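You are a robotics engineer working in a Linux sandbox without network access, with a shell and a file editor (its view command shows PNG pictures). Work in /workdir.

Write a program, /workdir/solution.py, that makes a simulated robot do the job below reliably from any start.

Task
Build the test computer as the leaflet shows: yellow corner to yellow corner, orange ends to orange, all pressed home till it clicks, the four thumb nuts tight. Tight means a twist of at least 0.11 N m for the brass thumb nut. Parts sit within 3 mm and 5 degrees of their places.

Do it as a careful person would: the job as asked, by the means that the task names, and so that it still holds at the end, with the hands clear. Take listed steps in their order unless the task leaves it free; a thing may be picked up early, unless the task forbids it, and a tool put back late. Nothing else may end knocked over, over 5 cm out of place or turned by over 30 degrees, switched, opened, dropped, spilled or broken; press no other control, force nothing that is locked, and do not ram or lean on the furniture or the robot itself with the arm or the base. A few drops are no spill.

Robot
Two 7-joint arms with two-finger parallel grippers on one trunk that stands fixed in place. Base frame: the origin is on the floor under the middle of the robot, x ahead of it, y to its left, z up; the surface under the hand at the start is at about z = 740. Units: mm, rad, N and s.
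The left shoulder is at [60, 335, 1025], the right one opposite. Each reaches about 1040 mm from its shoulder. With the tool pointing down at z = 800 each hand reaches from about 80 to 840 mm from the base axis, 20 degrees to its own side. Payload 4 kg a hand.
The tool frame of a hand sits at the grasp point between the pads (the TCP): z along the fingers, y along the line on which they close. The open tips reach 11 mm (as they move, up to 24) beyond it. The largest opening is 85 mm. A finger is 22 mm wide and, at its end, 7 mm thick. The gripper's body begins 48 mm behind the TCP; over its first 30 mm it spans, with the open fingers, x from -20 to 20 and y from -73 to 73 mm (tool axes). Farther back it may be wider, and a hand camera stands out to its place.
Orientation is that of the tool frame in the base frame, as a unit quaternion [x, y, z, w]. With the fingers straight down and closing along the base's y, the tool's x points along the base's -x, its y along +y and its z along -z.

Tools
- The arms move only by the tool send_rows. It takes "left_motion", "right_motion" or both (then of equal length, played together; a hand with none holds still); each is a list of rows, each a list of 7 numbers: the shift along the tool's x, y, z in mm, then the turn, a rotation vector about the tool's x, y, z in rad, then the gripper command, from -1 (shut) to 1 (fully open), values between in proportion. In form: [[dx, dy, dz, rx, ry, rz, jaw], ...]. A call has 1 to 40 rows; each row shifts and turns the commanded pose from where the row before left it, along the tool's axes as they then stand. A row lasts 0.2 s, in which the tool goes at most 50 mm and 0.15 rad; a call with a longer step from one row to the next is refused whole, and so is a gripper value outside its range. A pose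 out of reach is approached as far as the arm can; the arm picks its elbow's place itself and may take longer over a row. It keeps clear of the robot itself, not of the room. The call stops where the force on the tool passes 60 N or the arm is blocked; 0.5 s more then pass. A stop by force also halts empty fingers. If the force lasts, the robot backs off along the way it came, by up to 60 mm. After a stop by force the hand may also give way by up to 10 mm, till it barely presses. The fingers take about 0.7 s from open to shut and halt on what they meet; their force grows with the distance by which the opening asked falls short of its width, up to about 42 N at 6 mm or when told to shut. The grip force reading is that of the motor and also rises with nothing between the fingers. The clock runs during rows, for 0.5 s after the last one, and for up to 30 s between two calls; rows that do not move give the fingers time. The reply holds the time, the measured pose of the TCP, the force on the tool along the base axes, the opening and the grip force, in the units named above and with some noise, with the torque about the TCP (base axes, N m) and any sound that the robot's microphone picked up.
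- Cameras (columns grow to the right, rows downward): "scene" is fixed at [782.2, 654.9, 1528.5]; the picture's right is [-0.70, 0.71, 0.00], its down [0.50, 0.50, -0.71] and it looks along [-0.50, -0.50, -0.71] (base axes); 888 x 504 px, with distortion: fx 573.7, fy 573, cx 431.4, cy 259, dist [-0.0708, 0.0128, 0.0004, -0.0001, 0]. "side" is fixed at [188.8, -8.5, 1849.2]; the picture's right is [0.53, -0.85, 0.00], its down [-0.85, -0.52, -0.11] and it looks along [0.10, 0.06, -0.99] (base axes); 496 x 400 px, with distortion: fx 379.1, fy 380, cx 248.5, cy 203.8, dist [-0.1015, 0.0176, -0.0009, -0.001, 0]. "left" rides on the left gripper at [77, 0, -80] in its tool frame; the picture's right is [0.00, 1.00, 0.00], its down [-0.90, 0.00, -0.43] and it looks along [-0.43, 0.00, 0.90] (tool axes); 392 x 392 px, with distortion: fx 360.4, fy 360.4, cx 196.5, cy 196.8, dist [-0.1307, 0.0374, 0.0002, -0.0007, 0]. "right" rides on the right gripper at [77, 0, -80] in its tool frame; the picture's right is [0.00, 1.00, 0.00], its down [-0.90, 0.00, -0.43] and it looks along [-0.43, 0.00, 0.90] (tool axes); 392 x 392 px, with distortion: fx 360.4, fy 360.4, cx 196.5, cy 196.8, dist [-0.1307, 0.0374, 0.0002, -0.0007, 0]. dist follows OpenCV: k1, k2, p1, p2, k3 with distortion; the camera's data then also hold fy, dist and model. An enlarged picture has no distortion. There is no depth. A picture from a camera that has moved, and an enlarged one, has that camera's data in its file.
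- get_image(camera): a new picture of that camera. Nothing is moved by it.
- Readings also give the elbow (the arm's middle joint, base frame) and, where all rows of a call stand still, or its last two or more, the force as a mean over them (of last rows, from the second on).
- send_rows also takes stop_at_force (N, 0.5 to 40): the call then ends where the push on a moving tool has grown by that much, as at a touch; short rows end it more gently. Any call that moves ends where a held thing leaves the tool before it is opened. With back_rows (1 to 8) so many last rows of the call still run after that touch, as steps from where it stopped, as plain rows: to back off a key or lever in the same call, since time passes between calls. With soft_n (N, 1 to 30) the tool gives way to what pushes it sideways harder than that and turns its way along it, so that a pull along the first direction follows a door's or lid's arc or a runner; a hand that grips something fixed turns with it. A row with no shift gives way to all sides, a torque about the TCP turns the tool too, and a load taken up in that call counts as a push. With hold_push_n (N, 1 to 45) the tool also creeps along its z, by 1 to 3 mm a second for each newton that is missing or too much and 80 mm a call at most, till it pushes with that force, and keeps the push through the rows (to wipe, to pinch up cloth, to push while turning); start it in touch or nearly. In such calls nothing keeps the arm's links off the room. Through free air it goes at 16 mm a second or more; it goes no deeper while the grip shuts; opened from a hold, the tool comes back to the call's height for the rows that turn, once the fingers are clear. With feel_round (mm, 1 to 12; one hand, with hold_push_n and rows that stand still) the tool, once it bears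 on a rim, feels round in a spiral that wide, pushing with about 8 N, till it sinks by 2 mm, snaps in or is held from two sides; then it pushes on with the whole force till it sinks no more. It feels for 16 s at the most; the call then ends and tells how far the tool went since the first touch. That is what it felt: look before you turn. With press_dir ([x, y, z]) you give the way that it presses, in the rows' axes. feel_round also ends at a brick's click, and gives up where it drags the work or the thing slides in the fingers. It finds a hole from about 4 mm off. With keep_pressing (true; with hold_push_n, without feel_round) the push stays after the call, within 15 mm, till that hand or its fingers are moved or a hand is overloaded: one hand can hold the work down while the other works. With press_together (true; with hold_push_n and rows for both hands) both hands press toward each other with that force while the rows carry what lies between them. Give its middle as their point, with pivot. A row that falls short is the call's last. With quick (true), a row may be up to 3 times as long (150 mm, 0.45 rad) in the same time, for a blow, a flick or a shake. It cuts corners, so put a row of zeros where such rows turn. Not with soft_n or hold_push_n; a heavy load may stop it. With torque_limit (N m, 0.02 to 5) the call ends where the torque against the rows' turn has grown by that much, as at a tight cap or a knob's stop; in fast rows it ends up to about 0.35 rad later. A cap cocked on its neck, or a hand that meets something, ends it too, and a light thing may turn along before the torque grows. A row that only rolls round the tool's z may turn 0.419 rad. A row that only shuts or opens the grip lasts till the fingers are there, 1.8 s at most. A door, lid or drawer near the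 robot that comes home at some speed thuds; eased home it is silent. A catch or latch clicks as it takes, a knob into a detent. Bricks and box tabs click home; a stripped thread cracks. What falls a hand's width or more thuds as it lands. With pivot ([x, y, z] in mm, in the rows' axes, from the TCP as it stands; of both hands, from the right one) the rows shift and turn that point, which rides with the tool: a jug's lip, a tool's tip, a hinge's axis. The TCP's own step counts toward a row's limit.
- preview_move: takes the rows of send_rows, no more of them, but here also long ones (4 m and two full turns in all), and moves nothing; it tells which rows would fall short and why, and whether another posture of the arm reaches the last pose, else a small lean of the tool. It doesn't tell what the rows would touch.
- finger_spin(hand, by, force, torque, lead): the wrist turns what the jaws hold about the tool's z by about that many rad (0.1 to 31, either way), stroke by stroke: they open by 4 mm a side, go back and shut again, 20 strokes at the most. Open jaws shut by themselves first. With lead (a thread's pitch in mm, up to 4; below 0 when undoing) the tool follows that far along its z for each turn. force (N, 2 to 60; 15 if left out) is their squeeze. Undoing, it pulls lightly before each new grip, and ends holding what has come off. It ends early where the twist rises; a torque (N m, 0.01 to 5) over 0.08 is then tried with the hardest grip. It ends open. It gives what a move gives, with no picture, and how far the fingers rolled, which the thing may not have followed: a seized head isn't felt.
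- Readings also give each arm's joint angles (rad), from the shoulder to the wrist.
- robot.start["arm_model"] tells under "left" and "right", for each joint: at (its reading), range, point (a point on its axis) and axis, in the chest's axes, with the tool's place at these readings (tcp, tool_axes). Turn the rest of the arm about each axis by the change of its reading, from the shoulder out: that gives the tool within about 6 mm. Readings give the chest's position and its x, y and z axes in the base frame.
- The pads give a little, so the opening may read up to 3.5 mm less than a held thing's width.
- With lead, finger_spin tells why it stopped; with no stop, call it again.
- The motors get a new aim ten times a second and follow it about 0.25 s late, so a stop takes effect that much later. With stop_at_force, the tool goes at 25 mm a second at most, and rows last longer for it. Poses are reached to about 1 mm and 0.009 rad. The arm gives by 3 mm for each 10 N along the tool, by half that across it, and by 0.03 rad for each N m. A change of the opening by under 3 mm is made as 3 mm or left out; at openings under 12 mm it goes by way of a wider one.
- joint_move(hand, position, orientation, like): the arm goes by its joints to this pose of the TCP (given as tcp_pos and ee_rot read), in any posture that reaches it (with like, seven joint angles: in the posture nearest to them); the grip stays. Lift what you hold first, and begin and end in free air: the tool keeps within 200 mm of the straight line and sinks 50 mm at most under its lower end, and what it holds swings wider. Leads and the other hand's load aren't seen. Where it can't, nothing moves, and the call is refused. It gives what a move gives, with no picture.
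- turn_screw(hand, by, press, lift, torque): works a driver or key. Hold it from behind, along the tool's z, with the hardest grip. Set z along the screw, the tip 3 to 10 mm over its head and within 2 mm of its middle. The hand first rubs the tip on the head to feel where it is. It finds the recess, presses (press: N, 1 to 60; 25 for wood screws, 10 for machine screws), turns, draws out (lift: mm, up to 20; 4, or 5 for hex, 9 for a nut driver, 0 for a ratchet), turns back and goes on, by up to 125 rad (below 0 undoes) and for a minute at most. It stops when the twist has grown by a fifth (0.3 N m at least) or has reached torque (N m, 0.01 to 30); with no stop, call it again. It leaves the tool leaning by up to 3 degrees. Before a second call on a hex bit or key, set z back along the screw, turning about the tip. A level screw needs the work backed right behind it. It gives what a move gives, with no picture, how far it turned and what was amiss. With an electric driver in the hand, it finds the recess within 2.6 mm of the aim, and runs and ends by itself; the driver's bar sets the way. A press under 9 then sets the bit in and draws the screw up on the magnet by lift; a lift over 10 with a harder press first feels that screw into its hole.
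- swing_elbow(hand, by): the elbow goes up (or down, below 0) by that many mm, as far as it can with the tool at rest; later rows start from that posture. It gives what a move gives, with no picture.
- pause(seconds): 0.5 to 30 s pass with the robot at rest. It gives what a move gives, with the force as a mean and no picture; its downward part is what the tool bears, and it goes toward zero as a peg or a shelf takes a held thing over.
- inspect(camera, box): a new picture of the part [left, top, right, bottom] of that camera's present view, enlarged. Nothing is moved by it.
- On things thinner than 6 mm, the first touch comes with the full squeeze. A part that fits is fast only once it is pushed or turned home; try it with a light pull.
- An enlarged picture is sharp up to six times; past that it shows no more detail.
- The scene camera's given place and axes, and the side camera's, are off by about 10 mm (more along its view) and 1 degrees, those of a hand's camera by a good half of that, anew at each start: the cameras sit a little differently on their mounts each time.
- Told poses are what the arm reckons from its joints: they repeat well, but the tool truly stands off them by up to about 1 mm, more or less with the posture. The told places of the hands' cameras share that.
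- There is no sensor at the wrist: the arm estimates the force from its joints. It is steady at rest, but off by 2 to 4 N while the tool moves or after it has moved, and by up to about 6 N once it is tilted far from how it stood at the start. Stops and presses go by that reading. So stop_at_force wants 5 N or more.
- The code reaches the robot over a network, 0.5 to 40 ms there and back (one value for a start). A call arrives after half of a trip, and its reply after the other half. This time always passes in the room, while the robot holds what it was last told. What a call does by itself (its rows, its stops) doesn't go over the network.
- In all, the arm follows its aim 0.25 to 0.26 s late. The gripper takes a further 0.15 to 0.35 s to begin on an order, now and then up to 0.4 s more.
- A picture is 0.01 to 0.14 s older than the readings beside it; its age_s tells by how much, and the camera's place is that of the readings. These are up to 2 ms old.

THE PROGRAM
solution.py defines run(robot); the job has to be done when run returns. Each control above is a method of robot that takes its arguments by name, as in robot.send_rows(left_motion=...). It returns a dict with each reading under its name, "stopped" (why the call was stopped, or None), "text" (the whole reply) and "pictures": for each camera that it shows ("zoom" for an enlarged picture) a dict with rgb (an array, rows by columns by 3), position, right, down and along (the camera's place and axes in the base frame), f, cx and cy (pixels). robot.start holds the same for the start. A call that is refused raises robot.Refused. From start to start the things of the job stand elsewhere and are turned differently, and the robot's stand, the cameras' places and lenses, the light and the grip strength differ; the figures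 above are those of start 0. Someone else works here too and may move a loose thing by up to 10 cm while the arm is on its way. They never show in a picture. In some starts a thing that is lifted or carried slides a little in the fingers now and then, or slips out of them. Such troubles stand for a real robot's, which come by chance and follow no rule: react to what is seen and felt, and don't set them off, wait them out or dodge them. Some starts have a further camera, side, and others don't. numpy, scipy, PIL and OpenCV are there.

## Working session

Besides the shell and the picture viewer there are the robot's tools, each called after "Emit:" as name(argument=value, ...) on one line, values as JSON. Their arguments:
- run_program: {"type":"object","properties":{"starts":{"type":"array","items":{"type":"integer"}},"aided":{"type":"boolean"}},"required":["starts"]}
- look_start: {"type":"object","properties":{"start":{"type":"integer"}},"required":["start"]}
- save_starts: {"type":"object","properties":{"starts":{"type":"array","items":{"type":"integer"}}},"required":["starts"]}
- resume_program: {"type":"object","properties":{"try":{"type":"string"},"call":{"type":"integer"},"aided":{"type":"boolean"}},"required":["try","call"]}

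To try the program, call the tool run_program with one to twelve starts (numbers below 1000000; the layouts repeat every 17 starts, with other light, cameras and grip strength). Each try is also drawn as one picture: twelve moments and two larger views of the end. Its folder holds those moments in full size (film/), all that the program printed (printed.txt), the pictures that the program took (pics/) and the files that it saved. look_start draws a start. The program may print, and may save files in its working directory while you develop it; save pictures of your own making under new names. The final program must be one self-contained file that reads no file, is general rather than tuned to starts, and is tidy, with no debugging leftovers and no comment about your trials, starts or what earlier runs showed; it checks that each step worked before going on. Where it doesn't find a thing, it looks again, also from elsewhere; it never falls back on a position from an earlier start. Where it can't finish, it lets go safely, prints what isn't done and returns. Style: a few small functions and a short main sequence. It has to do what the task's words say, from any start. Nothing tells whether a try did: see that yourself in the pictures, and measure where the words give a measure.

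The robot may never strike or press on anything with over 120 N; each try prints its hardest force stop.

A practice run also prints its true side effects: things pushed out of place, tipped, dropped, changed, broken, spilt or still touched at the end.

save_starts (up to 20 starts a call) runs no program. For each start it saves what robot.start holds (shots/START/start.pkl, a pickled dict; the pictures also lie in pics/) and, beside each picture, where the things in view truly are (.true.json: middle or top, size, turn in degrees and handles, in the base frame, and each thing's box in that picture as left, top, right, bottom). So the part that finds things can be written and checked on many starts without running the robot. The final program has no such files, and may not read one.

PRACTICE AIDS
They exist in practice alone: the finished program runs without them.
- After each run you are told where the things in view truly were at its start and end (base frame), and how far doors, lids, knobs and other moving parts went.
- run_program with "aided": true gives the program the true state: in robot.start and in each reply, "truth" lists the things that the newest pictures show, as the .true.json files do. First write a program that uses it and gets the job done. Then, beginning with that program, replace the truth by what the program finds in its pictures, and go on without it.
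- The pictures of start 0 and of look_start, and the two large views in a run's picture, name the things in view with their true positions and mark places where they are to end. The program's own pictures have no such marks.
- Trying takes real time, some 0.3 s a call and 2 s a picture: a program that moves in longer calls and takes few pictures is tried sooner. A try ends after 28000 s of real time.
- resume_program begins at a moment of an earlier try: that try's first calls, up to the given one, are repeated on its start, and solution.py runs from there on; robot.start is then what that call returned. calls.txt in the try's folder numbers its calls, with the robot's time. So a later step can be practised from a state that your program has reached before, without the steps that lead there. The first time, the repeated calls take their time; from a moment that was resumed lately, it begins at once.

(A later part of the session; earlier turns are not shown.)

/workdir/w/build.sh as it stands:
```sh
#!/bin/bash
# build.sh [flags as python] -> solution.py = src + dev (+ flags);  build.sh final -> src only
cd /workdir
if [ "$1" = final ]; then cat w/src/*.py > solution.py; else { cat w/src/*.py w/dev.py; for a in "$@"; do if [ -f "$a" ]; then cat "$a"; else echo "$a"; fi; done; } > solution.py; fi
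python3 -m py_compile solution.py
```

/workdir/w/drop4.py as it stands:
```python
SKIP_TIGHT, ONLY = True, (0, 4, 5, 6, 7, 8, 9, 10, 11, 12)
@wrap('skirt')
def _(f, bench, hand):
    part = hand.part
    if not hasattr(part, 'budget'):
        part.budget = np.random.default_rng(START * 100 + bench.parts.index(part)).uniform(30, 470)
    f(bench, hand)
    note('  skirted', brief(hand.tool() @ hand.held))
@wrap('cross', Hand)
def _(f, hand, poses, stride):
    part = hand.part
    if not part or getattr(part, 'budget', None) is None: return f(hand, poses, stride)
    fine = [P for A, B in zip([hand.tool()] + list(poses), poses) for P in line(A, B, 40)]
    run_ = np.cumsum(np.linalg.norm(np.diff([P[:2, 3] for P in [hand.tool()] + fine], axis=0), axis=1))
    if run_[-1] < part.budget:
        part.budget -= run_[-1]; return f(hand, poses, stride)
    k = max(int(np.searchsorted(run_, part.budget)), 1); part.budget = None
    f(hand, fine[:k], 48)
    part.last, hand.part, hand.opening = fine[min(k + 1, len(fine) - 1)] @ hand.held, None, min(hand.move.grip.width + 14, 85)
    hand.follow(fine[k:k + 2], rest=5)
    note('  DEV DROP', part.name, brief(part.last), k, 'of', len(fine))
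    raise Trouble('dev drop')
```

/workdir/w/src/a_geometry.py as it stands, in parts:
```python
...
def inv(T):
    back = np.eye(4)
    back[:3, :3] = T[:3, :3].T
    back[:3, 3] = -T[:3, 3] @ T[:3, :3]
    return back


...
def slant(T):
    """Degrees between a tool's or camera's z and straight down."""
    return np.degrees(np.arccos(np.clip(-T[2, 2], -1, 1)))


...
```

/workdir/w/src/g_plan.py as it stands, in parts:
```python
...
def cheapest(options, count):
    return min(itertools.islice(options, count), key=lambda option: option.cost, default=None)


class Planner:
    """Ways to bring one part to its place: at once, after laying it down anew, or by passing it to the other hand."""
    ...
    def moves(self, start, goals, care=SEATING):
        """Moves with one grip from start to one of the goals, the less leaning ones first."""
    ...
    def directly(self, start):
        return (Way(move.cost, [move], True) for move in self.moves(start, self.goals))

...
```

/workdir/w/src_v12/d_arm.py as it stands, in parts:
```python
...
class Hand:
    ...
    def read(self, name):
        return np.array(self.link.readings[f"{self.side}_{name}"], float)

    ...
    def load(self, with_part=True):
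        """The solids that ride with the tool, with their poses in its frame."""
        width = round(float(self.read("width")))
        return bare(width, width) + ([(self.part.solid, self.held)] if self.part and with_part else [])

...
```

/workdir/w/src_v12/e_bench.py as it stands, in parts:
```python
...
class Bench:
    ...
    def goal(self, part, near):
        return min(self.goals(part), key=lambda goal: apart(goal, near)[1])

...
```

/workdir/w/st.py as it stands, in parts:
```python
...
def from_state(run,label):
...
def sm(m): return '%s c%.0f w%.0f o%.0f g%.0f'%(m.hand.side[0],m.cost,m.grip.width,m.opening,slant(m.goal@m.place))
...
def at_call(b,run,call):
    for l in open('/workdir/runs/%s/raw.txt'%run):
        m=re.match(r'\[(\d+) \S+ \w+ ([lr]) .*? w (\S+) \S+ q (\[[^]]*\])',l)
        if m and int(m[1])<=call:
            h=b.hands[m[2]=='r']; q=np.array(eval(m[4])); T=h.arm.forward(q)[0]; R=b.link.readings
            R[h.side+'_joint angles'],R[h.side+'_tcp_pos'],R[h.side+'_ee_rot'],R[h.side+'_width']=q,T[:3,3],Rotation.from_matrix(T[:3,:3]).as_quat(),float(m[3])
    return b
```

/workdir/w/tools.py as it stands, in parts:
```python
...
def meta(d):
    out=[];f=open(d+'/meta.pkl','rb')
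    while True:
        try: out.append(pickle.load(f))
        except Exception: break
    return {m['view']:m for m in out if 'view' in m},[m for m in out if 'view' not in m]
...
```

```bash
cd /workdir; cat w/src/g_plan.py w/src/e_bench.py
```

```text
# ---------------------------------------------------------------- choosing grips

Move = collections.namedtuple("Move", "cost hand grip place opening goal release")
Way = collections.namedtuple("Way", "cost moves ready")
SEATING = 20  # the lean of the tool, in degrees, that counts as one unit of cost where a part is pressed in


def access(T, moves, width, obstacles):
    """For each shift of the tool from T: what the tightness round a thing of that width costs, and the best opening."""
    def gap(solid, place=SAME):
        return gaps(solid.at(T @ place), obstacles, moves @ T[:3, :3].T)

    behind = np.minimum(gap(WRIST), gap(WRIST, shift(z=-45))) - 6
    openings = np.clip(width + np.array([14, 9, 5]), 12, 85)
    spare = np.array([np.minimum(behind, gap(fingers(width, opening))) if behind.max() > 0.5 else behind for opening in openings])
    costs = np.where(spare > 0.5, 2 / np.maximum(spare, 0.5) + 12 / (openings - width)[:, None], np.inf)
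    hidden = gap(SIGHT, shift(z=-15) @ SIGHT_PLACE) < 0
    return costs.min(0) + 3 * hidden + max(slant(T @ SIGHT_PLACE) - 45, 0) / 15, openings[costs.argmin(0)]


def steady_attitudes(solid):
    """Those of the solid's square attitudes in which it stays put on a flat top."""
    weights = solid.pieces[:, 3:6].prod(1)
    for R in (SAME, turn("x", 90), turn("x", -90), turn("y", 90), turn("y", -90)):
        corners = carry(R, solid.corners - weights @ solid.pieces[:, :3] / weights.sum())
        feet = corners[corners[:, 2] < corners[:, 2].min() + 1]
        if min(*-feet[:, :2].min(0), *feet[:, :2].max(0)) > -0.2 * feet[0, 2]:
            yield R


def cheapest(options, count):
    return min(itertools.islice(options, count), key=lambda option: option.cost, default=None)


class Planner:
    """Ways to bring one part to its place: at once, after laying it down anew, or by passing it to the other hand."""

    def __init__(self, bench, part, *extra):
        self.bench, self.part, self.goals = bench, part, bench.goals(part)
        self.obstacles, self.known = np.vstack([bench.obstacles(part), *extra]), {}

    def access(self, pose, grip):
        key = grip, pose.tobytes()
            self.known[key] = access(pose @ grip.pose, grip.shifts[0], grip.width, self.obstacles)

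    def moves(self, start, goals, care=SEATING):
        """Moves with one grip from start to one of the goals, the less leaning ones first."""
        options = [(grip.cost + (lean / 40) ** 2 + (slant(goal @ grip.pose) / care) ** 2, grip, goal)
                   for grip in self.part.grips if (lean := slant(start @ grip.pose)) < 66 for goal in goals if slant(goal @ grip.pose) < 71]
        for cost, grip, goal in sorted(options, key=lambda option: option[0]):
            if not len(grip.shifts[0]) or np.isinf(self.access(start, grip)[0]).all():
                continue
            (taking, openings), (leaving, releases) = self.access(start, grip), self.access(goal, grip)
            levers = bool(self.part.presses) * grip.shifts[2] * (40 / care) ** 2
            costs = cost + grip.shifts[1] + taking + leaving + (levers if care == SEATING else np.minimum(levers, 20))
            k = costs.argmin()
            place = grip.pose @ shift(*grip.shifts[0][k])
            for hand in self.bench.hands if np.isfinite(costs[k]) else ():
                postures = [posture(hand, pose @ place, self.obstacles) for pose in (start, goal)]
                if all(q is not None for q in postures):
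                    yield Move(costs[k] + effort(hand, *postures) / 6, hand, grip, place, openings[k], goal, releases[k])

    def rests(self, like):
        """Poses on free parts of the mat, steady or in the attitude of the given pose."""
        solid, frame = self.part.solid, self.bench.frame
        clutter = np.vstack([other.at(T) for other, T in self.bench.things(self.part) if other is not FLOORING])
        spots = np.array(list(itertools.product(range(-80, 140, 20), range(-380, 380, 20), [MAT]))) @ frame[:3, :3].T
        free = gaps(Solid([box(2 * solid.radius + 20, 2 * solid.radius + 20, (0, 60))]).at(frame), clutter, spots)
        free += 40 * (free > 0) - np.linalg.norm(frame[:3, 3] + spots - like[:3, 3], axis=1) / 20
        for _ in range(4):
            spot = spots[free.argmax()]
            free[np.linalg.norm(spots - spot, axis=1) < 130] -= 99
            for yaw, R in itertools.product(range(0, 360, 45), [shift(*-like[:3, 3]) @ like, *steady_attitudes(solid)]):
                T = turn("z", yaw) @ R @ shift(*-solid.middle)
                yield shift(*frame[:3, 3] + spot) @ shift(z=0.5 - carry(T, solid.corners)[:, 2].min()) @ T

    def lay_downs(self, start):
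        """The cheapest move to each rest; one that leaves the part on top of something else costs more."""
        for rest in self.rests(start):
            if move := cheapest(self.moves(start, [rest], 40), 4):
                yield move._replace(cost=move.cost + 15 * (gaps(self.part.solid.at(rest), self.obstacles)[0] < 0))

    def meeting(self, *moves):
        """A pose of the part in which both hands reach their grips with their arms clear of each other; or None."""
        poses = shift(self.bench.frame[0, 3] + 30, 0, 880) @ attitudes(360)[::5] @ shift(*-self.part.solid.middle)
        strain = sum((((poses @ move.place @ shift(z=-310))[:, :3, 3] - move.hand.arm.shoulder - (330, 0, 150)) ** 2).sum(1) for move in moves)
        for pose in (shift(z=rise) @ poses[k] for rise in (0, 110) for k in np.argsort(strain)[:80]):
            if all(clearance(pose @ move.place, self.obstacles, bare(0, 85)) > 15 for move in moves):
                postures = [posture(move.hand, pose @ move.place, self.obstacles) for move in moves]
                if all(q is not None for q in postures) and gaps(*(move.hand.arm.limbs(q) for move, q in zip(moves, postures))) > 30:
                    return pose
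        return None

    def directly(self, start):
        return (Way(move.cost, [move], True) for move in self.moves(start, self.goals))

    def by_regrip(self, start):
        for first in self.lay_downs(start):
            if then := cheapest(self.directly(first.goal), 4):
                yield Way(first.cost + then.cost, [first], False)

    def by_handover(self, start):
        for first, goal in itertools.product(itertools.islice(self.moves(start, [start], 90), 40), self.goals[:2]):
            release = min(first.grip.width + 12, 85)
            giver = np.vstack([solid.at(goal @ first.place @ shift(z=-back)) for solid, _ in bare(first.grip.width, release) for back in (0, 25, 50)])
            giver[:, 3:6] += 2.5
            second = cheapest((move for move in Planner(self.bench, self.part, giver).moves(goal, [goal]) if move.hand is not first.hand), 4)
            meeting = second and self.meeting(first, second)
            if meeting is not None:
                yield Way(first.cost + second.cost, [first._replace(goal=meeting, release=release), second], True)

    def by_trial(self, start):
        """Lay the part down more upright or more in the open; the fingers may turn it as they close."""
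        middle, own = shift(*carry(start, self.part.solid.middle)), self.part.solid.at(SAME)
        for degrees in (0, -15, 15, -30, 30):
            skew = inv(start) @ middle @ turn("z", degrees) @ inv(middle) @ start
            for move in self.lay_downs(start @ skew):
                if not degrees or gaps(fingers(move.opening, move.opening).at(skew @ move.place), own)[0] > -1:
                    cost = move.cost + 60 + abs(degrees) - 10 * move.goal[2, 2]
                    yield Way(cost, [move._replace(place=skew @ move.place, goal=move.goal @ inv(skew))], False)

    def shove(self, pieces, way):
        """A hand and a pose from which its closed fingertips can push the part's pieces along the way; or None."""
        body, (tips, _), (wrist, _) = pieces[self.part.solid.body], *bare(0, 0)
        behind = np.outer(np.arange(-30 - 1.3 * self.part.solid.radius, 0), unit(way[-1]))
        for lean, rise, bearing, roll in itertools.product((0, 20, 35), (-1.5, 0, 2), ROUND, (0, 90)):
            T = shift(*body[:3] + (0, 0, rise + lean / 8)) @ turn("z", bearing) @ turn("x", lean) @ turn("z", roll) @ DOWN @ shift(z=-tip_reach(0))
            T = shift(*behind[(gaps(tips.at(T), pieces, behind) < 1.5).argmax() - 1]) @ T
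            if gaps(tips.at(T), self.obstacles, way).min() > 0.5 and gaps(wrist.at(T), self.obstacles, way).min() > 7:
                for hand in self.bench.hands:
                    if all(posture(hand, P, self.obstacles) is not None for P in (T, shift(*way[-1]) @ T)):
                        return hand, T
        return None

    def by_nudge(self, start):
        """Push the part out of a tight spot, along what it lies on."""
        pieces, slim = self.part.solid.at(start), self.part.solid.at(shift(z=2.5) @ start)
        slim[:, 3:6] = np.maximum(slim[:, 3:6] - 1.5, 0.1)
        foot = Solid([box(1, 1, (carry(start, self.part.solid.corners)[:, 2].min() - 6, start[2, 3]))]).at(shift(*carry(start, self.part.solid.middle)[:2]))
        for length, bearing in itertools.product((12, 25, 45, 75), range(0, 360, 15)):
            way = carry(turn("z", bearing), np.linspace(0, (length, 0, 0), 12))
            goal, spare = shift(*way[-1]) @ start, gaps(slim, self.obstacles, way)
            if spare.min() > min(spare[0], 0) - 0.1 and gaps(foot, self.obstacles, 1.2 * way).max() < 0 and (shove := self.shove(pieces, way)):
                then = cheapest(self.moves(goal, [goal], 90), 2)
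                cost = 70 + (then.cost + length / 10 if then else 99 - length / 10) + 30 * sum(unit(way[-1]) @ old > 0.8 for old in self.part.pushes)
                yield Way(cost, [Move(0, shove[0], None, inv(start) @ shove[1], 0, goal, 0)], False)

    def plan(self):
        """The moves to make next, and whether they end over the part's place."""
        ways = []
        for options, count, enough in ((self.directly, 24, 26), (self.by_regrip, 12, 45), (self.by_handover, 6, 70),
                                       (self.by_trial, 24, 85), (self.by_nudge, None, np.inf)):
            ways += itertools.islice(options(self.part.pose), count)
            if ways and cheapest(ways, None).cost < enough:
                return cheapest(ways, None)[1:]
        raise Trouble(f"no way was found to get hold of the {self.part.name}")


# ---------------------------------------------------------------- the bench and the ways across it

BRUSH = 1.2  # by how much a fingertip may brush the mat or the table
ALOFT = 895  # the height from which an empty hand passes over the tallest part


class Bench:
    """What is known so far: the frame of the seated board, the parts and the hands."""

    def __init__(self, robot):
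        self.link = Link(robot)
        self.hands = [Hand(self.link, side) for side in ("left", "right")]
        self.parts, self.frame = kit_parts(), None
        self.leaflet = LEAFLET_STRIP, shift(200, 0, TABLE) @ turn("y", -66)
        self.board, self.active, self.before = self.parts[0], None, None
        for hand in self.hands:
            self.other(hand).barred = np.vstack([hand.arm.limbs(REST), BERTH.at(hand.arm.forward(REST)[0])])

    def other(self, hand):
        return self.hands[hand is self.hands[0]]

    def plate(self):
        return self.board.pose if self.board.seated else self.frame

    def things(self, *without):
        """Solids with their poses: the furnishings and the parts that lie or sit somewhere."""
        known = [(TRUNK, SAME)] + [(p.solid, p.pose) for p in self.parts if p.pose is not None and p not in without]
        if self.frame is None:
            return known + [(UNSEEN, SAME)]
        fixed = (HOLDERS, SAME), (FLOORING, shift(z=-BRUSH)), (FURNITURE, SAME), self.leaflet
        return known + [(PLATE, self.plate())] + [(solid, self.frame @ T) for solid, T in fixed]

    def carried(self, *without):
        return [(solid, hand.tool() @ T) for hand in self.hands for solid, T in hand.load(hand.part not in without)]

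    def obstacles(self, *without):
        return np.vstack([solid.at(T) for solid, T in self.things(*without)])

    def goals(self, part):
        return [self.plate() @ part.seat @ turn("z", degrees) for degrees in part.turns]

    def goal(self, part, near):
        return min(self.goals(part), key=lambda goal: apart(goal, near)[1])

    def in_place(self, part, T):
        """Whether a part at T sits in its place, though it may not be fast yet."""
        offset = inv(self.goal(part, T)) @ T
        yaw, tilt = apart(SAME, offset)[1] * (part.solid is not NUT), 180 - slant(offset)
        return np.linalg.norm(offset[:2, 3]) < 2.5 and offset[2, 3] < 2.5 + NUT_REST * (part.solid is NUT) and max(yaw, tilt) < 4

    def likelihood(self, part, T):
        """A factor for how well a part can be at T: neither sunk into a known thing nor afloat."""
        solid, berths = part.solid, self.goals(part) + [self.frame @ part.home @ turn("z", a) for a in ROUND if part.home is not None]
        if any(distance < 5 and angle < 20 for distance, angle in (apart(T, berth) for berth in berths)):
            return 1
        points = carry(T, np.vstack([solid.edge_points(solid.edges, T[:3, 3]), solid.patches[0]]))
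        sunk = np.any([other.hides(*(carry(inv(P), points + (0, 0, z)) for z in (1.2, 14)), -0.5) for other, P in self.things(part)], axis=0).mean()
        return 0.3 if sunk > 0.4 else 0.6 if sunk > 0.04 or gaps(solid.at(T), self.obstacles(part))[0] > 4 else 1

    def screens(self, hand, point, radius, *without):
        """The pieces of known things that may hide a ball round the point from the hand's camera."""
        eye, near = (hand.tool() @ hand.mount)[:3, 3], []
        for solid, T in self.things(*without) + self.carried(*without):
            start, end = carry(inv(T), [eye, point])
            line = np.linspace(start, end, 12)[:, None]
            away = np.linalg.norm(np.maximum(np.abs(line - solid.pieces[:, :3]) - solid.pieces[:, 3:6], 0), axis=2)
            close = (away < np.linspace(10, radius + 10, 12)[:, None]).any(0)
            if close.any() and solid not in (FLOORING, FURNITURE, UNSEEN, WRIST, *without):
                near.append((Solid(solid.pieces[close]), T))
        return near

    def look(self, hand, point, radius, *without):
        return hand.look(point, radius, self.screens(hand, point, radius * 1.4, *without))


def clearance(T, obstacles, load):
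    return min(gaps(solid.at(T @ place), obstacles)[0] - 6 * (solid is WRIST) for solid, place in load)


def room(hand, T, obstacles, load, q=None, own=3):
    """The least gap round the load and the arm with the tool at T; below zero if out of reach."""
    gap = clearance(T, obstacles, load)
    if gap > -1:
        q = hand.arm.solve(T) if q is None else q
        gap = -99 if q is None else min(gap, gaps(hand.arm.limbs(q), obstacles[own:])[0] - 10)
    return gap


def posture(hand, T, obstacles):
    """The joint angles at T, if there, backed off and raised the arm is clear of things and of the other's resting place."""
    for P in (T @ shift(z=-50), hand.arm.raised(T, 40), T):
        q = hand.arm.solve(P)
        if q is None or q[0] > 1.25:
            return None
        limbs = hand.arm.limbs(q)
        if gaps(limbs, obstacles[3:]) < 12 or gaps(np.vstack([limbs, WRIST.at(P)]), hand.barred) < 20:
            return None
    return q


def effort(hand, *postures):
    """How much the arm has to swing to go through these postures, and to reach across the trunk."""
    swings = np.abs(np.diff([hand.read("joint angles"), *postures], axis=0)).max(1)
    return swings.sum() + 15 * sum(max(q[0] - 0.55, 0) for q in postures)


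def line(A, B, step=15):
    v = untwist(inv(A) @ B)
    return [A @ twist(v * s) for s in np.linspace(0, 1, int(max(np.linalg.norm(v[:3]), 150 * np.linalg.norm(v[3:])) / step) + 2)[1:]]


def route(bench, hand, T, margin):
    """Tool poses that lead to T, by that margin over whatever is in between; None if there is no such way."""
    start, load, q, obstacles = hand.tool(), hand.load(), hand.read("joint angles"), bench.obstacles()
    other, ends = bench.other(hand).boxes(), ((start, q), (T, hand.arm.solve(T)))
    tight = [min(room(hand, P, obstacles, load, angles), 10) - 1 for P, angles in ends]
    parted = min(margin, *(room(hand, P, other, load, angles, 0) - 1 for P, angles in ends))

    def free(P, angles, need=None):
        need = need or min(margin, *(gap + max(apart(P, end)[0] - 15, 0) / 8 for gap, end in zip(tight, (start, T))))
        return room(hand, P, obstacles, load, angles) > need and room(hand, P, other, load, angles, 0) > parted

    aloft = ALOFT if not hand.part and apart(start, T)[0] > 100 else 0
    for level in sorted(min(start[2, 3], T[2, 3]) + np.arange(0, 360, 20), key=lambda level: level < aloft) if tight[1] > -2 else ():
        A, B = (hand.arm.raised(P, max(level - P[2, 3], 0)) for P in (start, T))
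        qa, qb = q if level <= start[2, 3] else hand.arm.solve(A), hand.arm.solve(B)
        if qa is not None and qb is not None:
            across = hand.arm.sweep(A, qa, B, qb)
            plumb = [(P, qa, min(tight[0], 2.5)) for P in line(start, A)] + [(P, qb, min(tight[1], 2.5)) for P in line(B, T)]
            if all(free(*step) for step in across + plumb):
                return [A, *(P for P, _ in across), T]
    return None


def pass_to(bench, hand, T):
    """Take the tool toward T, slowly if the only way is narrow; tells whether there was a way."""
    for margin, stride in ((20, 48), (6, 15)):
        if way := route(bench, hand, T, margin):
            hand.cross(way, stride)
            return True
    return False


def park(bench, hand):
    """Take the hand to its resting place; tells whether it went there."""
    return apart(hand.tool(), hand.resting_place())[0] > 20 and pass_to(bench, hand, hand.resting_place())


def travel(bench, hand, T):
    """Bring the tool to T through free air, with the other arm out of the way unless it holds something."""
    if hand.arm.solve(T) is None:
        raise Trouble(f"out of the {hand.side} arm's reach")
    bench.active = hand
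    if not bench.other(hand).part:
        park(bench, bench.other(hand))
    if room(hand, T, bench.other(hand).boxes(), hand.load(), own=0) < 2:
        raise Trouble("the other arm is in the way")
    for _ in range(3):
        if not (pass_to(bench, hand, T) or park(bench, hand) and pass_to(bench, hand, T)):
            raise Trouble(f"no free way for the {hand.side} arm")
        distance, angle = apart(hand.tool(), T)
        if distance < 3 and angle < 2:
            return
    raise Trouble(f"the {hand.side} arm did not arrive")
```

```bash
cd /workdir; for d in runs/040_*; do echo $d $(wc -l < $d/calls.txt) $(ls -lt --time-style=+%H:%M $d/pics | sed -n '2p;$p' | awk '{print $6}' | tr '\n' ' '); done; cat w/st.py; sed -n 120,260p w/dev.py
```

```text
runs/040_start2040 1260 00:00 00:00
runs/040_start2041 1514 00:00 00:00
runs/040_start2042 1093 00:00 00:00
runs/040_start2043 1152 00:00 00:00
runs/040_start2044 1217 00:00 00:00
runs/040_start2045 1042 00:00 00:00
runs/040_start2046 1038 00:00 00:00
runs/040_start2047 1834 00:00 00:00
runs/040_start2048 1164 00:00 00:00
runs/040_start2049 1517 00:00 00:00
runs/040_start2052 1198 00:00 00:00
runs/040_start2056 1111 00:00 00:00
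exec(open('/workdir/w/tools.py').read())
import gzip
class FakeRobot:
    class Refused(Exception): pass
    def __init__(self,start): self.start=start
def from_state(run,label):
    for f in sorted(glob.glob('/workdir/runs/%s/state_*.pkl'%run),key=os.path.getmtime):
        st=pickle.load(gzip.open(f,'rb'))
        if st['label'].startswith('before %d '%label): break
    else: return None
    b=Bench(FakeRobot(st['start'])); b.frame=st['frame']; b.leaflet=globals()[st['leaflet'][0]],st['leaflet'][1]
    for p,d in zip(b.parts,st['parts']): vars(p).update(d)
    for h,d in zip(b.hands,st['hands']):
        vars(h).update(d); b.link.readings[h.side+'_joint angles']=list(REST)
    return b
def sm(m): return '%s c%.0f w%.0f o%.0f g%.0f'%(m.hand.side[0],m.cost,m.grip.width,m.opening,slant(m.goal@m.place))
def sname(solid): return next((k for k, v in globals().items() if v is solid and k.isupper()), '?')
def why(b,part,pose,top=8,limit=66):
    things=b.things(part); out=[]; P_=Planner(b,part)
    for i,g in enumerate(part.grips):
        T=pose@g.pose
        if slant(T)>limit or not len(g.shifts[0]): continue
        mv=g.shifts[0]@T[:3,:3].T
        G=[(gaps(s.at(T),o.at(P),mv)-6*(s is WRIST),sname(o),sname(s)) for s,_ in bare(g.width,min(g.width+5,85)) for o,P in things]
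        A=np.array([x[0] for x in G]); k=A.min(0).argmax(); j=A[:,k].argmin(); TT=T@shift(*g.shifts[0][k])
        ik=''.join(h.side[0] for h in b.hands if h.arm.solve(TT) is not None)
        rk=''.join(h.side[0] for h in b.hands if posture(h,TT,P_.obstacles) is not None)
        out.append((-A[j,k]+50*(not ik),'   grip %d w%.0f z %s y %s gap %.1f %s ik %s reach %s cost %.1f'%(i,g.width,np.round(T[:3,2],1),np.round(T[:3,1],1),A[j,k],G[j][1:],ik,rk,(P_.access(pose,g)[0]+g.shifts[1]).min())))
    for _,l in sorted(out)[:top]: print(l)
    print('   (%d grips, %d upright enough)'%(len(part.grips),len(out)))
def at_call(b,run,call):
    for l in open('/workdir/runs/%s/raw.txt'%run):
        m=re.match(r'\[(\d+) \S+ \w+ ([lr]) .*? w (\S+) \S+ q (\[[^]]*\])',l)
        if m and int(m[1])<=call:
            h=b.hands[m[2]=='r']; q=np.array(eval(m[4])); T=h.arm.forward(q)[0]; R=b.link.readings
            R[h.side+'_joint angles'],R[h.side+'_tcp_pos'],R[h.side+'_ee_rot'],R[h.side+'_width']=q,T[:3,3],Rotation.from_matrix(T[:3,:3]).as_quat(),float(m[3])
    return b
    return r
@wrap('confirm')
def _(f, bench, part):
    T = part.pose; STATE['fits'] = []; f(bench, part)
    P, sc = max(STATE['fits'], key=lambda r: r[1], default=(T, 0))
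    note('confirm', part.name, 'LOST' if part.pose is None else dv(inv(T) @ part.pose), sc)
    draw('confirm_' + sname(part.solid), part.solid, P if part.pose is None else part.pose, STATE['views'], sc, T0=T)
@wrap('recognise')
def _(f, part, views, clue, likelihood):
    T, sc = f(part, views, clue, likelihood)
    note('  recognise', part.name, clue.colour, '%.0f' % clue.area, np.round(carry(inv(STATE['bench'].frame), clue.spot)[:2]), len(views), 'views', sc, 'L', likelihood(part, T), brief(T), 'mid', carry(T, part.solid.middle))
    draw('recognise_' + sname(part.solid), part.solid, T, views, sc, clue=tuple(clue))
    return T, sc
def smove(m): return 'DRAG %s %s' % (m.hand.side, brief(m.goal)) if m.grip is None else '%s cost %.1f w %.0f open %.0f/%.0f slant at goal %.0f' % (m.hand.side, m.cost, m.grip.width, m.opening, m.release, slant(m.goal @ m.place))
@wrap('plan', Planner)
def _(f, self):
    if FORCE_DRAG and getattr(self.part, 'dropped', 0) and self.part.dropped < FORCE_DRAG + 1 and (ways := list(itertools.islice(self.by_nudge(self.part.pose), 20))):
        self.part.dropped += 1; moves, ready = ways[-1][1:]
    else: moves, ready = f(self)
    note('  plan', self.part.name, brief(self.part.pose), 'ready' if ready else 'DETOUR', 'slant %.0f' % slant(self.part.pose @ moves[0].place), *map(smove, moves))
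    return moves, ready
@wrap('feel', Hand)
def _(f, hand, T, force, stride=1.2):
    r = f(hand, T, force, stride)
    if 'ins' in STATE: STATE['ins'].append('feel:%s' % np.round((hand.tool() - STATE['T'])[:3, 3], 1))
    elif r or caller() not in ('grasp', 'take', '<genexpr>'): note('    feel', caller(), force, r, 'short by', (hand.tool() - T)[:3, 3], 'F', hand.read('ft_force'))
    return r
@wrap('check_hold')
def _(f, bench, hand, doubt):
    was = hand.held; STATE['fits'] = []
    try: f(bench, hand, doubt)
    finally:
        if hand.part and STATE['fits']:
            side = len(STATE['fits']) > 2
            P, sc = max(STATE['fits'][-5:], key=lambda r: r[1]); m = hand.part.solid.middle
            free = '' if side else 'free %s %.2f/%.2f' % (np.round(dv(inv(hand.tool()) @ STATE['fits'][0][0] @ inv(was))[3:], 1), STATE['fits'][0][1], STATE['fits'][1][1])
            note('  side check' if side else '  hold', len(STATE['fitviews']), 'views', sc, carry(hand.held, m) - carry(was, m), dv(hand.held @ inv(was))[3:], free)
            draw(('side_' if side else 'check_hold_') + sname(hand.part.solid), hand.part.solid, hand.tool() @ hand.held, STATE['fitviews'], sc, T0=hand.tool() @ was)
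@wrap('grasp')
def _(f, bench, part, move):
    f(bench, part, move); note('  grasped', part.name, 'width', float(move.hand.read('width')), 'of', move.grip.width)
@wrap('place')
def _(f, bench, hand):
    part = hand.part
    if part.name in DROPS and not hasattr(part, 'dropped'):
        part.dropped = True; dev_drop(bench, hand)
    c = bench.link.clicks; f(bench, hand); note('  placed, clicks', bench.link.clicks - c)
def dev_drop(bench, hand):
    rng, part = np.random.default_rng(START * 100 + bench.parts.index(hand.part)), hand.part
    goal = bench.goal(part, hand.move.goal)
    for _ in range(20):
        xy, a = rng.uniform((-70, -70), (70, 80)), rng.uniform(0, 6.28)
        d = np.array([np.cos(a), np.sin(a), 0]) * 25
        for z in range(30, 200, 10):
            T = shift(*(carry(bench.frame, (*xy, z)) - goal[:3, 3])) @ goal @ inv(hand.held)
            if min(clearance(shift(*d * k) @ T, bench.obstacles(), hand.load() + bare(0, 85)) for k in (-2, 0, 2)) > 22: break
        if posture(hand, T, bench.obstacles()) is not None: break
    travel(bench, hand, shift(*-2 * d) @ T); hand.follow([])
    step = list(map(float, d @ hand.tool()[:3, :3])) + [0, 0, 0]
    part.last, hand.part, hand.opening = T @ hand.held, None, min(hand.move.grip.width + 25, 85)
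    hand.send([step] * 4)
    note('  DEV DROP', part.name, brief(part.last))
    raise Trouble('dev drop')
@wrap('insert')
def _(f, hand, T, firmly):
    STATE['ins'], STATE['T'] = [], T
    try: return f(hand, T, firmly)
    finally: note('    insert', *STATE.pop('ins'))
@wrap('try_spots')
def _(f, hand, T, doubt):
    r = f(hand, T, doubt); note('   spots', r); return r
@wrap('comes_free', Hand)
def _(f, hand):
    t = hand.tare; r = f(hand); d = hand.read('ft_force')[2] - t
    if not r or d < -7: note('   comes_free', r, d)
    return r
@wrap('push', Hand)
def _(f, hand, force):
    c = hand.link.clicks; f(hand, force)
    if 'ins' in STATE: STATE['ins'].append('%d:%s F%.0f%s' % (force, np.round((hand.tool() - STATE['T'])[:3, 3], 1), hand.read('ft_force')[2], '*' * (hand.link.clicks - c)))
@wrap('changes')
def _(f, bench):
    r = f(bench); note('  changes', bench.before.call, STATE['view'].call, [(round(c.area), *np.round(carry(inv(bench.frame), c.spot)[:2]).tolist()) for c in r]); return r
@wrap('route')
def _(f, bench, hand, T, margin):
    r = f(bench, hand, T, margin)
    if margin < 20: note('  narrow route', hand.side, bool(r), sys._getframe(4).f_code.co_name, sys._getframe(5).f_code.co_name)
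    if time.time() - BEGUN > WALL * 60: note('WALL LIMIT'); print('WALL LIMIT'); raise SystemExit
    return r
@wrap('overlook')
def _(f, bench):
    was = bench.plate(); STATE['fits'] = []; r = f(bench)
    if STATE['fits']: note('  overlook', r.hand.side, dv(inv(was) @ bench.plate())[[0, 1, 5]], 'at', dv(inv(bench.frame) @ bench.plate())[[0, 1, 5]], STATE['fits'][-1][1])
    return r
@wrap('put_away')
def _(f, bench, hand):
    note('  put_away', hand.part.name); f(bench, hand)
@wrap('withdraw')
def _(f, hand, opening):
    if hand.part: note('  release', hand.part.name, brief(hand.tool() @ hand.held), 'F', hand.read('ft_force'), 'w', float(hand.read('width')))
    f(hand, opening)
@wrap('watch')
def _(f, bench):
    STATE['watch'] = []; f(bench); note('  watch', *STATE.pop('watch'))
@wrap('tighten')
def _(f, bench, nut):
    if not SKIP_TIGHT: f(bench, nut); note('  tight')
@wrap('build_in')
def _(f, bench, part):
    k = bench.parts.index(part)
    if part.seated or (ONLY and k not in ONLY): return
    checkpoint(bench, 'before %d %s' % (k, part.name))
    if k >= STOP_AT: raise SystemExit
    f(bench, part)
@wrap('run')
def _(f, robot):
    try: f(robot)
    except SystemExit: pass
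    except Exception: note(traceback.format_exc()); print('CRASH', traceback.format_exc()[-300:])
    note('END MB', resource.getrusage(0).ru_maxrss // 1000)
```

```bash
cd /workdir; w/build.sh final; cat > w/t71.py <<'EOF'
exec(open('/workdir/w/st.py').read())
import time
b=from_state('041_start4007',9); at_call(b,'041_start4007',663)
part=b.parts[9]
recs=[]
f=open('/workdir/runs/041_start4007/meta.pkl','rb')
while True:
    try: recs.append(pickle.load(f))
    except EOFError: break
poses=[(r['label'],r['T']) for r in recs if 'label' in r and 'recognise_BEEPER' in r['label'] and int(r['label'].split('_')[0])>600]
for l,T in [('first',part.pose)]+poses:
    part.pose=T
    P=Planner(b,part)
    K=inv(b.frame)@T
    print(l,np.round(K[:3,3],1),'x',np.round(K[:3,0],2),'y',np.round(K[:3,1],2),'z',np.round(K[:3,2],2))
    for name,count in (('directly',24),('by_regrip',12),('by_handover',6)):
        t=time.time(); ways=list(itertools.islice(getattr(P,name)(T),count))
        w=cheapest(ways,None)
        print('  ',name,len(ways),'%.0fs'%(time.time()-t),w and ('%.1f'%w.cost,[sm(m) for m in w.moves]))
        if w and name=='by_regrip':
            K=inv(b.frame)@w.moves[0].goal; print('      to',np.round(K[:3,3],1),'x',np.round(K[:3,0],2),'y',np.round(K[:3,1],2),'z',np.round(K[:3,2],2))
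            th=cheapest(P.directly(w.moves[0].goal),4); print('      then',th.cost,sm(th.moves[0]), slant(w.moves[0].goal@th.moves[0].place))
EOF
python3 w/t71.py; sed -n 60,191p w/src/b_models.py
```

```text
first [-150.9 -436.2  -15.2] x [ 0.96  0.27 -0.01] y [ 0.27 -0.96  0.  ] z [-0.01 -0.   -1.  ]
   directly 0 0s None
   by_regrip 2 8s ('40.7', ['r c23 w11 o16 g40'])
      to [-48.3 268.3 -20.8] x [ 0.  0. -1.] y [0.71 0.71 0.  ] z [ 0.71 -0.71 -0.  ]
      then 18.083595946650988 r c18 w12 o17 g40 51.619198113864954
   by_handover 2 141s ('105.6', ['r c49 w12 o17 g77', 'l c57 w12 o26 g30'])
632_recognise_BEEPER [-48.4 269.  -22.2] x [0.13 0.15 0.98] y [-0.7  -0.69  0.2 ] z [ 0.7  -0.71  0.02]
   directly 1 0s ('14.9', ['r c15 w12 o26 g40'])
   by_regrip 12 7s ('23.9', ['r c5 w12 o26 g4'])
      to [-28.3 259.9 -20. ] x [ 0.02 -0.2   0.98] y [0.01 0.98 0.2 ] z [-1.    0.01  0.02]
      then 18.956908450362818 r c19 w12 o17 g40 51.51639859258425
   by_handover 0 126s None
663_recognise_BEEPER [-28.9 258.9 -22. ] x [ 0.01  0.2  -0.98] y [-0.   -0.98 -0.2 ] z [-1.    0.01 -0.01]
   directly 0 0s None
   by_regrip 12 6s ('22.9', ['r c4 w12 o26 g3'])
      to [131.7 259.9 -19.4] x [ 0.01  0.2  -0.98] y [-0.   -0.98 -0.2 ] z [-1.    0.01 -0.01]
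      then 18.368703477393073 r c18 w12 o17 g40 53.114484178334926
   by_handover 0 132s None
    """A bearing of the tool to a pair of faces, in the part's frame, with the width between them and how little it is liked."""

    def __init__(self, solid, pose, width, face, rolls, cost):
        self.solid, self.pose, self.width, self.face, self.rolls, self.cost = solid, pose, width, face, rolls, cost

    def shifts(self):
        """The shifts along the faces that give the pads a hold, what each costs, and how a push on the part would lever it round."""
        points, area = self.face
        (x, _, z), tip = carry(inv(self.pose), points).T, tip_reach(self.width)
        depths = z.min() - tip + np.linspace(2, min(np.ptp(z) + 8, 32), 24)
        moves = np.array(list(itertools.product(np.linspace(-1, 1, 13) * (x.max() + 7), [0], depths)))
        outward = np.hypot(np.maximum(np.abs(x - moves[:, :1]) - 6, 0), np.maximum(z - moves[:, 2:] - tip + 5, 0))
        hold = np.clip((4.3 - outward) / 2.3, 1e-6, 1)
        contact, share = area * hold.mean(1), hold / hold.sum(1, keepdims=True)
        costs = 40 / contact + 6 * np.maximum(14 - contact, 0) + np.hypot(share @ x, share @ z) / 8
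        levers = np.cross(share @ points, self.pose[:3, 1])[:, 2] ** 2 / (share @ (x ** 2 + z ** 2) - (share @ x) ** 2 - (share @ z) ** 2 + 4)
        gripper = np.vstack([solid.at(self.pose) for solid in (fingers(self.width + 1, self.width + 10), PALM, WRIST)])
        own = self.solid.at(SAME)
        own[:, 3:5] *= 1 - 0.3 * self.solid.pieces[:, 6:]
        fair = (contact > 5) & (gaps(gripper, own, moves @ self.pose[:3, :3].T) > 0.4)
        return moves[fair], costs[fair], levers[fair]


def grips(solid, piece, across, cost=0):
    """Grips all round a piece of the solid that close across z or across a bearing in degrees."""
    base = shift(*piece[:3]) @ (turn("x", 90) if across == "z" else turn("z", across - 90)) @ DOWN
    half = piece[3:6] * (0, 1, 1) if piece[6] else np.abs(piece[3:6] @ base[:3, :3])
    grid = np.array(list(itertools.product(np.linspace(-0.93, 0.93, 14), [0], np.linspace(-0.93, 0.93, 14))))
    face = carry(base, grid * half), np.maximum(2 * half[::2], 4).prod()
    return [Grip(solid, base @ turn("y", lean) @ turn("z", flip), round(2 * half[1], 1), face, piece[6], cost)
            for lean in range(0, 360, 10) for flip in (0, 180)]


def presses(z, opening=0, step=30):
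    """Tool poses with the fingertips on a part's top, each with its opening."""
    return [(shift(z=z + tip_reach(opening)) @ turn("z", bearing) @ DOWN, opening) for bearing in range(0, 360, step)]


TRIAL, GENTLE, FIRM = 19, 25, 34  # forces that show whether a part gives way, and that press a small or a stiff one home


class Part:
    """Seat is its place on the board, travel how far it slides in, home where its holder keeps it; with presses it clicks in."""

    def __init__(self, name, solid, holds, seat, travel, home=None, turns=(0, 180), presses=(), force=FIRM):
        self.name, self.solid, self.travel, self.turns, self.presses, self.force = name, solid, travel, turns, presses, force
        self.seat, self.home = shift(*seat), home and shift(*home)
        self.pose, self.last, self.seated, self.large = None, None, False, solid.radius > 50
        self.guess, self.troubled, self.pushes = (0, None), False, []
        self.grips = [grip for hold in holds for grip in grips(solid, *hold)]

    def tire_of(self, used):
        """Make the grips from that side less liked, so that further attempts come to differ."""
        for grip in self.grips:
            grip.cost += 1.2 * (grip.pose[:3, 2] @ used.pose[:3, 2] > 0.96)

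    def lose(self):
        self.last, self.pose, self.guess = self.last if self.pose is None else self.pose, None, (0, None)


ROUND = range(0, 360, 30)
NUT_REST = 4.7  # the height over its seat at which a nut comes to rest on its stud
BOARD = Solid(
    [block(-35.5, -92.6, 114.5, 23.4, (0, 32.5)), block(-34.2, -68.1, 84.5, 16.1, (0, 20.3)),
     block(-22, -5, 50.1, 50.1, (0, 3)), block(-84, 20, 9.6, 17.1, (0, 9.6)), block(47, -25, 8.7, 17.1, (0, 6.6)),
     block(40, -62, 6.4, 25, (0, 5.9)), block(47, 15, 18.1, 16.1, (0, 4)), block(72, -14.5, 7.8, 89.2, (0, 11)),
     block(83, 66, 7.7, 15.1, (0, 6.6)), block(-16, 97, 52.2, 10.2, (0, 12.5)), block(-27, -51.5, 78, 8, (0, 5)),
     *(rod(x, -5, 11.1, (0, 8)) for x in (-62, 18)), *(rod(47, y, 8.5, (0, 4)) for y in (1, 29)),
     *(block(-7, y, 144, 6.7, (0, 7)) for y in (54, 63.5, 73, 82.5)), *(rod(x, -42, 6, (0, 7)) for x in range(-62, 9, 10))],
    [block(-22, -5, 36.2, 36.2, (3.1, 3.1)), block(-22, -5, 16, 12, (3.1, 3.1)), *(rod(*stud, 4.6, (0, 0)) for stud in STUDS)], 1.2,
    green=[box(190, 210, (-1.6, 0))])
NUT = Solid([], [rod(0, 0, 4.4, (14, 14))], 0.4, gold=[rod(0, 0, 15, (5, 14)), rod(0, 0, 9.5, (0, 5))])
PROCESSOR = Solid([], [], 0.6, gold=[block(-12.5, 12.5, 5, 5, (5, 5))], green=[box(40, 40, (0, 1.3))], pale=[box(31.7, 31.7, (1.3, 5))])
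FRAME = Solid([box(56.8, 56.8, (0, 6.8))], [box(34.7, 34.7, (6.8, 6.8))], 0.8,
              red=[piece for s in (-23, 23) for z in (0, 6.8) for piece in (block(s, 0, 10, 56, (z, z)), block(0, s, 56, 10, (z, z)))])
HEAT_SINK = Solid([rod(0, y, 3.4, (0, 4)) for y in (-14, 14)], [], 0.8,
                  blue=[box(26, 36, (4, 7)), *(block(x, 0, 1.6, 36, (7, 18)) for x in np.linspace(-12.2, 12.2, 7))])
WIRELESS = Solid([], [], 0.5, gold=[box(1.0, 19.6, (0, 5.9))], pale=[box(8.3, 29.7, (5.9, 33.4))])
SECURITY = Solid([box(3, 11.6, (0, 6.5))], [], 0.4, red=[box(5.6, 15.4, (6.5, 27.7))])
BEEPER = Solid([], [rod(0, 0, 2.6, (23.7, 23.7))], 0.4, black=[rod(0, 0, 11.8, (14, 23.5)), box(5.1, 11, (6.1, 14)), box(2.5, 10, (0, 6.1))])
BOOT_STICK = Solid([], [], 0.5, gold=[box(7.5, 16.4, (9.4, 46.7))], pale=[box(4.4, 12, (0, 9.4))])
MEMORY = Solid([], [], 1.0, orange=[box((-66.5, -50), 6, (6, 35))], pale=[box((-50, 66.3), 6, (6, 35))], gold=[box(129, 1.3, (0, 6))])
COOLER = Solid(
    [box(84, 40.2, (37.5, 107.9)), box(92, 13.4, (15, 17)), *(rod(x, y, 5.9, (20, 109.6)) for x in (-28, 28) for y in (-12, 12)),
     *(piece for x in (-40, 40) for piece in (rod(x, 0, 4.2, (0.5, 15)), rod(x, 0, 8.6, (17, 23))))], [], 1.2,
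    orange=[box(34, 34, (5.9, 14))],
    black=[box(88, (20, 48.7), (29, 32)), *(piece for s in (-1, 1) for piece in (block(s * 42.8, 34.3, 2.4, 28.8, (32, 68)), block(s * 38.6, 47.5, 10.8, 2.4, (32, 68))))])
FAN = Solid([box(79.6, 25, (0, 79.6))], [], 1.0, orange=[box(32.2, 20, (79.6, 81.4))])
CARD = Solid([box((-1.6, 18.4), (-88.6, -87.6), (1.5, 77.2)), box((-1.6, 18.4), (-109.2, -87.6), (76.2, 77.2))], [rod(9.1, -101.6, 5.7, (77.2, 77.2))], 1.2,
             gold=[box(1.6, 80, (0, 8))], blue=[box(1.6, (-88.6, 60.5), (8, 66.5))], black=[box((0.8, 16.3), (-71.1, 51.1), (14.9, 65))])


def kit_parts():
    """The parts in the leaflet's order, each with the pieces by which it may be held and the ways across them."""
    def nut(x, y, z):
        holds = [(rod(0, 0, 16, (5, 14)), a) for a in range(0, 180, 15)] + [(box(6.6, 6.6, (0, 14)), "z")]
        return Part("thumb nut", NUT, holds, (x, y, z), 9, turns=ROUND)

    def memory(y, home):
        holds = [(box(110, 6, (20, 35)), 90), *((block(x, 0, 30, 1.3, (0, 35)), "z") for x in (-45, 0, 45))]
        return Part("memory module", MEMORY, holds, (-5, y, 1.5), 6, (44.8, home, MAT), (0,), presses(35))

    def module(name, solid, seat, travel, home, force=GENTLE):
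        plug, body = sorted(solid.pieces, key=lambda piece: piece[2])
        top = body[2] + body[5]
        upper = box(*2 * body[3:5], (top - 18, top))
        holds = [(upper, 0), (upper, 90, 1), (box(*2 * plug[3:5], (0, top)), "z", 1)]
        return Part(name, solid, holds, seat, travel, home, presses=presses(top), force=force)

    fins, rim = box(84, 40.2, (74, 107.9)), box(79.6, 25, (56, 79.6))
    return [
        Part("mainboard", BOARD, [(block(-20, -92.6, 30, 23.4, (19, 32.5)), 90)], (0, 0, 0), 10, (59.8, 267.9, -11.6), (0,)),
        *(nut(*stud, 0) for stud in STUDS[:3]),
        Part("processor", PROCESSOR, [(piece, a, cost) for piece, cost in zip(PROCESSOR.pieces, (4, 0)) for a in (0, 90)],
             (-22, -5, 3), 3, (-58.2, -207.1, -13.6), (0,)),
        Part("socket frame", FRAME, [(FRAME.pieces[0], a) for a in (0, 90)], (-22, -5, 0.5), 5, (-62.2, -289.1, -17.2),
             (0, 90, 180, 270), presses(6.8, 39, 90)),
        Part("chipset heat sink", HEAT_SINK, [(box(26, 36, (4, 18)), a, cost) for a, cost in ((0, 0), (90, 0.5), ("z", 2))],
             (47, 15, 0), 4, (-62.2, -372.1, -22.6), presses=presses(18)),
        module("wireless module", WIRELESS, (40, -62, 0.3), 6, (-128.2, -207.1, -23.2)),
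        module("security module", SECURITY, (47, -25, 0.5), 6, (-128.2, -262.1, -23.2)),
        Part("beeper module", BEEPER, [(BEEPER.pieces[0], a) for a in range(0, 180, 15)] + [(box(2.5, 10, (0, 23.5)), "z", 1)]
             + [(BEEPER.pieces[1], a, 2) for a in (0, 90)], (83, 66, 0.5), 6, (-128.2, -317.1, -23.2), presses=presses(23.5), force=GENTLE),
        module("boot stick", BOOT_STICK, (-84, 20, 0.5), 9, (-128.2, -372.1, -23.2), FIRM),
        memory(63.8, -353.1), memory(83.2, -401.1),
        Part("tower cooler", COOLER, [(fins, 90), (fins, 0)], (-22, -5, 2.4), 6, (54.8, -227.1, -25.2), (0,), presses(108)),
        Part("cooler fan", FAN, [(rim, 0), (rim, 90)], (-22, 28.3, 33.8), 80, (54.8, -295.1, MAT), presses=presses(81.4)),
        Part("video card", CARD, [(box((-0.8, 16.3), (-65, 35), (45, 65)), 0), *((block(0, y, 1.6, 24, (0, 66.5)), "z") for y in (-28, 28)),
                                  *((block(10, y, 12, 30, (14.9, 65)), "z") for y in (-55, 35))],
             (72.4, -14.5, 2), 9, (147.5, -274.2, MAT), (0,), presses(66.5)),
        nut(*POST, 79.3)]
```

```bash
cd /workdir; grep CHECKPOINT runs/041_start400[034]/log.txt | grep 'before 11'; sed -i 's/default_rng(START \* 100 + bench.parts.index(part)).uniform(30, 470)/default_rng(SEED + START * 100 + bench.parts.index(part)).uniform(*SPAN)/' w/drop4.py; w/build.sh 'WALL=9' 'SEED, SPAN = 0, (30, 470)' w/drop4.py
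```

```text
runs/041_start4000/log.txt:[666 936 c96] CHECKPOINT before 11 memory module call 666 MB 259
runs/041_start4003/log.txt:[612 899 c88] CHECKPOINT before 11 memory module call 612 MB 262
runs/041_start4004/log.txt:[582 846 c90] CHECKPOINT before 11 memory module call 582 MB 250
```

Emit:
resume_program(try="041_start4003", call=612)

```text
start 4003: the program ran to its end; ended at 900 s after 1 calls; force stops 0; side effects: none; picture: runs/042_start4003/film.png
truly, at the start (base frame, mm): green mainboard middle [458.0, 285.0, 782.0], turned -90.0 degrees; processor middle [340.0, -190.0, 767.0], turned -90.0 degrees; brass thumb nut middle [327.0, 407.0, 758.0], turned 108.0 degrees; brass thumb nut middle [397.0, 424.0, 748.0], turned -28.0 degrees; brass thumb nut middle [316.0, 312.0, 758.0], turned 26.0 degrees; brass thumb nut middle [576.0, 54.0, 758.0], turned 133.0 degrees; socket frame middle [336.0, -272.0, 764.0], turned -90.0 degrees; chipset heat sink middle [336.0, -355.0, 765.0], turned -90.0 degrees; wireless module middle [234.0, -89.0, 754.0], turned -42.0 degrees; security module middle [270.0, -245.0, 769.0], turned -90.0 degrees; beeper module middle [239.0, -333.0, 757.0], turned -33.0 degrees; boot stick middle [270.0, -355.0, 778.0], turned -90.0 degrees; white memory module middle [443.0, -336.0, 769.0], turned -90.0 degrees; white memory module middle [443.0, -384.0, 769.0], turned -90.0 degrees; tower cooler middle [453.0, -195.0, 808.0], turned -90.0 degrees; cooler fan middle [453.0, -278.0, 792.0], turned -90.0 degrees
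truly, at the end (base frame, mm): green mainboard middle [398.0, 16.0, 794.0], turned -90.0 degrees; processor middle [376.0, 12.0, 784.0], turned -90.0 degrees; brass thumb nut middle [327.0, 407.0, 758.0], turned 108.0 degrees; brass thumb nut middle [397.0, 424.0, 748.0], turned -28.0 degrees; brass thumb nut middle [316.0, 312.0, 758.0], turned 26.0 degrees; brass thumb nut middle [576.0, 54.0, 758.0], turned 133.0 degrees; socket frame middle [376.0, 11.0, 782.0], turned 90.0 degrees; chipset heat sink middle [445.0, 31.0, 788.0], turned -90.0 degrees; wireless module middle [438.0, -45.0, 796.0], turned 90.0 degrees; security module middle [445.0, -8.0, 793.0], turned 90.0 degrees; beeper module middle [481.0, 82.0, 790.0], turned 90.0 degrees; boot stick middle [314.0, 37.0, 802.0], turned -90.0 degrees; white memory module middle [443.0, -336.0, 769.0], turned -90.0 degrees; white memory module middle [443.0, -384.0, 769.0], turned -90.0 degrees; tower cooler middle [453.0, -196.0, 808.0], turned -90.0 degrees; cooler fan middle [453.0, -278.0, 792.0], turned -90.0 degrees
WALL LIMIT
```

```bash
cd /workdir; python3 - <<'EOF'
s=open('w/dev.py').read()
s=s.replace("def _(f, robot):\n    try: f(robot)","def _(f, robot):\n    globals()['BEGUN'] = time.time()\n    try: f(robot)")
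open('w/dev.py','w').write(s)
EOF
w/build.sh 'WALL=6' 'SEED, SPAN = 0, (30, 470)' w/drop4.py
```

```text
(no output)
```

Emit:
resume_program(try="041_start4003", call=612)

```text
start 4003: the program ran to its end; ended at 1262 s after 220 calls; force stops 0; side effects: none; picture: runs/043_start4003/film.png
truly, at the start (base frame, mm): green mainboard middle [458.0, 285.0, 782.0], turned -90.0 degrees; processor middle [340.0, -190.0, 767.0], turned -90.0 degrees; brass thumb nut middle [327.0, 407.0, 758.0], turned 108.0 degrees; brass thumb nut middle [397.0, 424.0, 748.0], turned -28.0 degrees; brass thumb nut middle [316.0, 312.0, 758.0], turned 26.0 degrees; brass thumb nut middle [576.0, 54.0, 758.0], turned 133.0 degrees; socket frame middle [336.0, -272.0, 764.0], turned -90.0 degrees; chipset heat sink middle [336.0, -355.0, 765.0], turned -90.0 degrees; wireless module middle [234.0, -89.0, 754.0], turned -42.0 degrees; security module middle [270.0, -245.0, 769.0], turned -90.0 degrees; beeper module middle [239.0, -333.0, 757.0], turned -33.0 degrees; boot stick middle [270.0, -355.0, 778.0], turned -90.0 degrees; white memory module middle [443.0, -336.0, 769.0], turned -90.0 degrees; white memory module middle [443.0, -384.0, 769.0], turned -90.0 degrees; tower cooler middle [453.0, -195.0, 808.0], turned -90.0 degrees; cooler fan middle [453.0, -278.0, 792.0], turned -90.0 degrees
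truly, at the end (base frame, mm): green mainboard middle [398.0, 17.0, 794.0], turned -90.0 degrees; processor middle [376.0, 12.0, 784.0], turned -90.0 degrees; brass thumb nut middle [327.0, 407.0, 758.0], turned 108.0 degrees; brass thumb nut middle [397.0, 424.0, 748.0], turned -28.0 degrees; brass thumb nut middle [316.0, 312.0, 758.0], turned 26.0 degrees; brass thumb nut middle [576.0, 54.0, 758.0], turned 133.0 degrees; socket frame middle [376.0, 12.0, 782.0], turned 90.0 degrees; chipset heat sink middle [445.0, 32.0, 788.0], turned -90.0 degrees; wireless module middle [438.0, -45.0, 796.0], turned 90.0 degrees; security module middle [445.0, -8.0, 793.0], turned 90.0 degrees; beeper module middle [481.0, 83.0, 790.0], turned 90.0 degrees; boot stick middle [314.0, 37.0, 802.0], turned -90.0 degrees; white memory module middle [393.0, 80.0, 797.0], turned -90.0 degrees; white memory module middle [393.0, 99.0, 797.0], turned -90.0 degrees; tower cooler middle [454.0, -196.0, 808.0], turned -91.0 degrees; cooler fan middle [453.0, -278.0, 792.0], turned -90.0 degrees
Attempt 1: dev drop.
Attempt 1: dev drop.
The computer is built.
```

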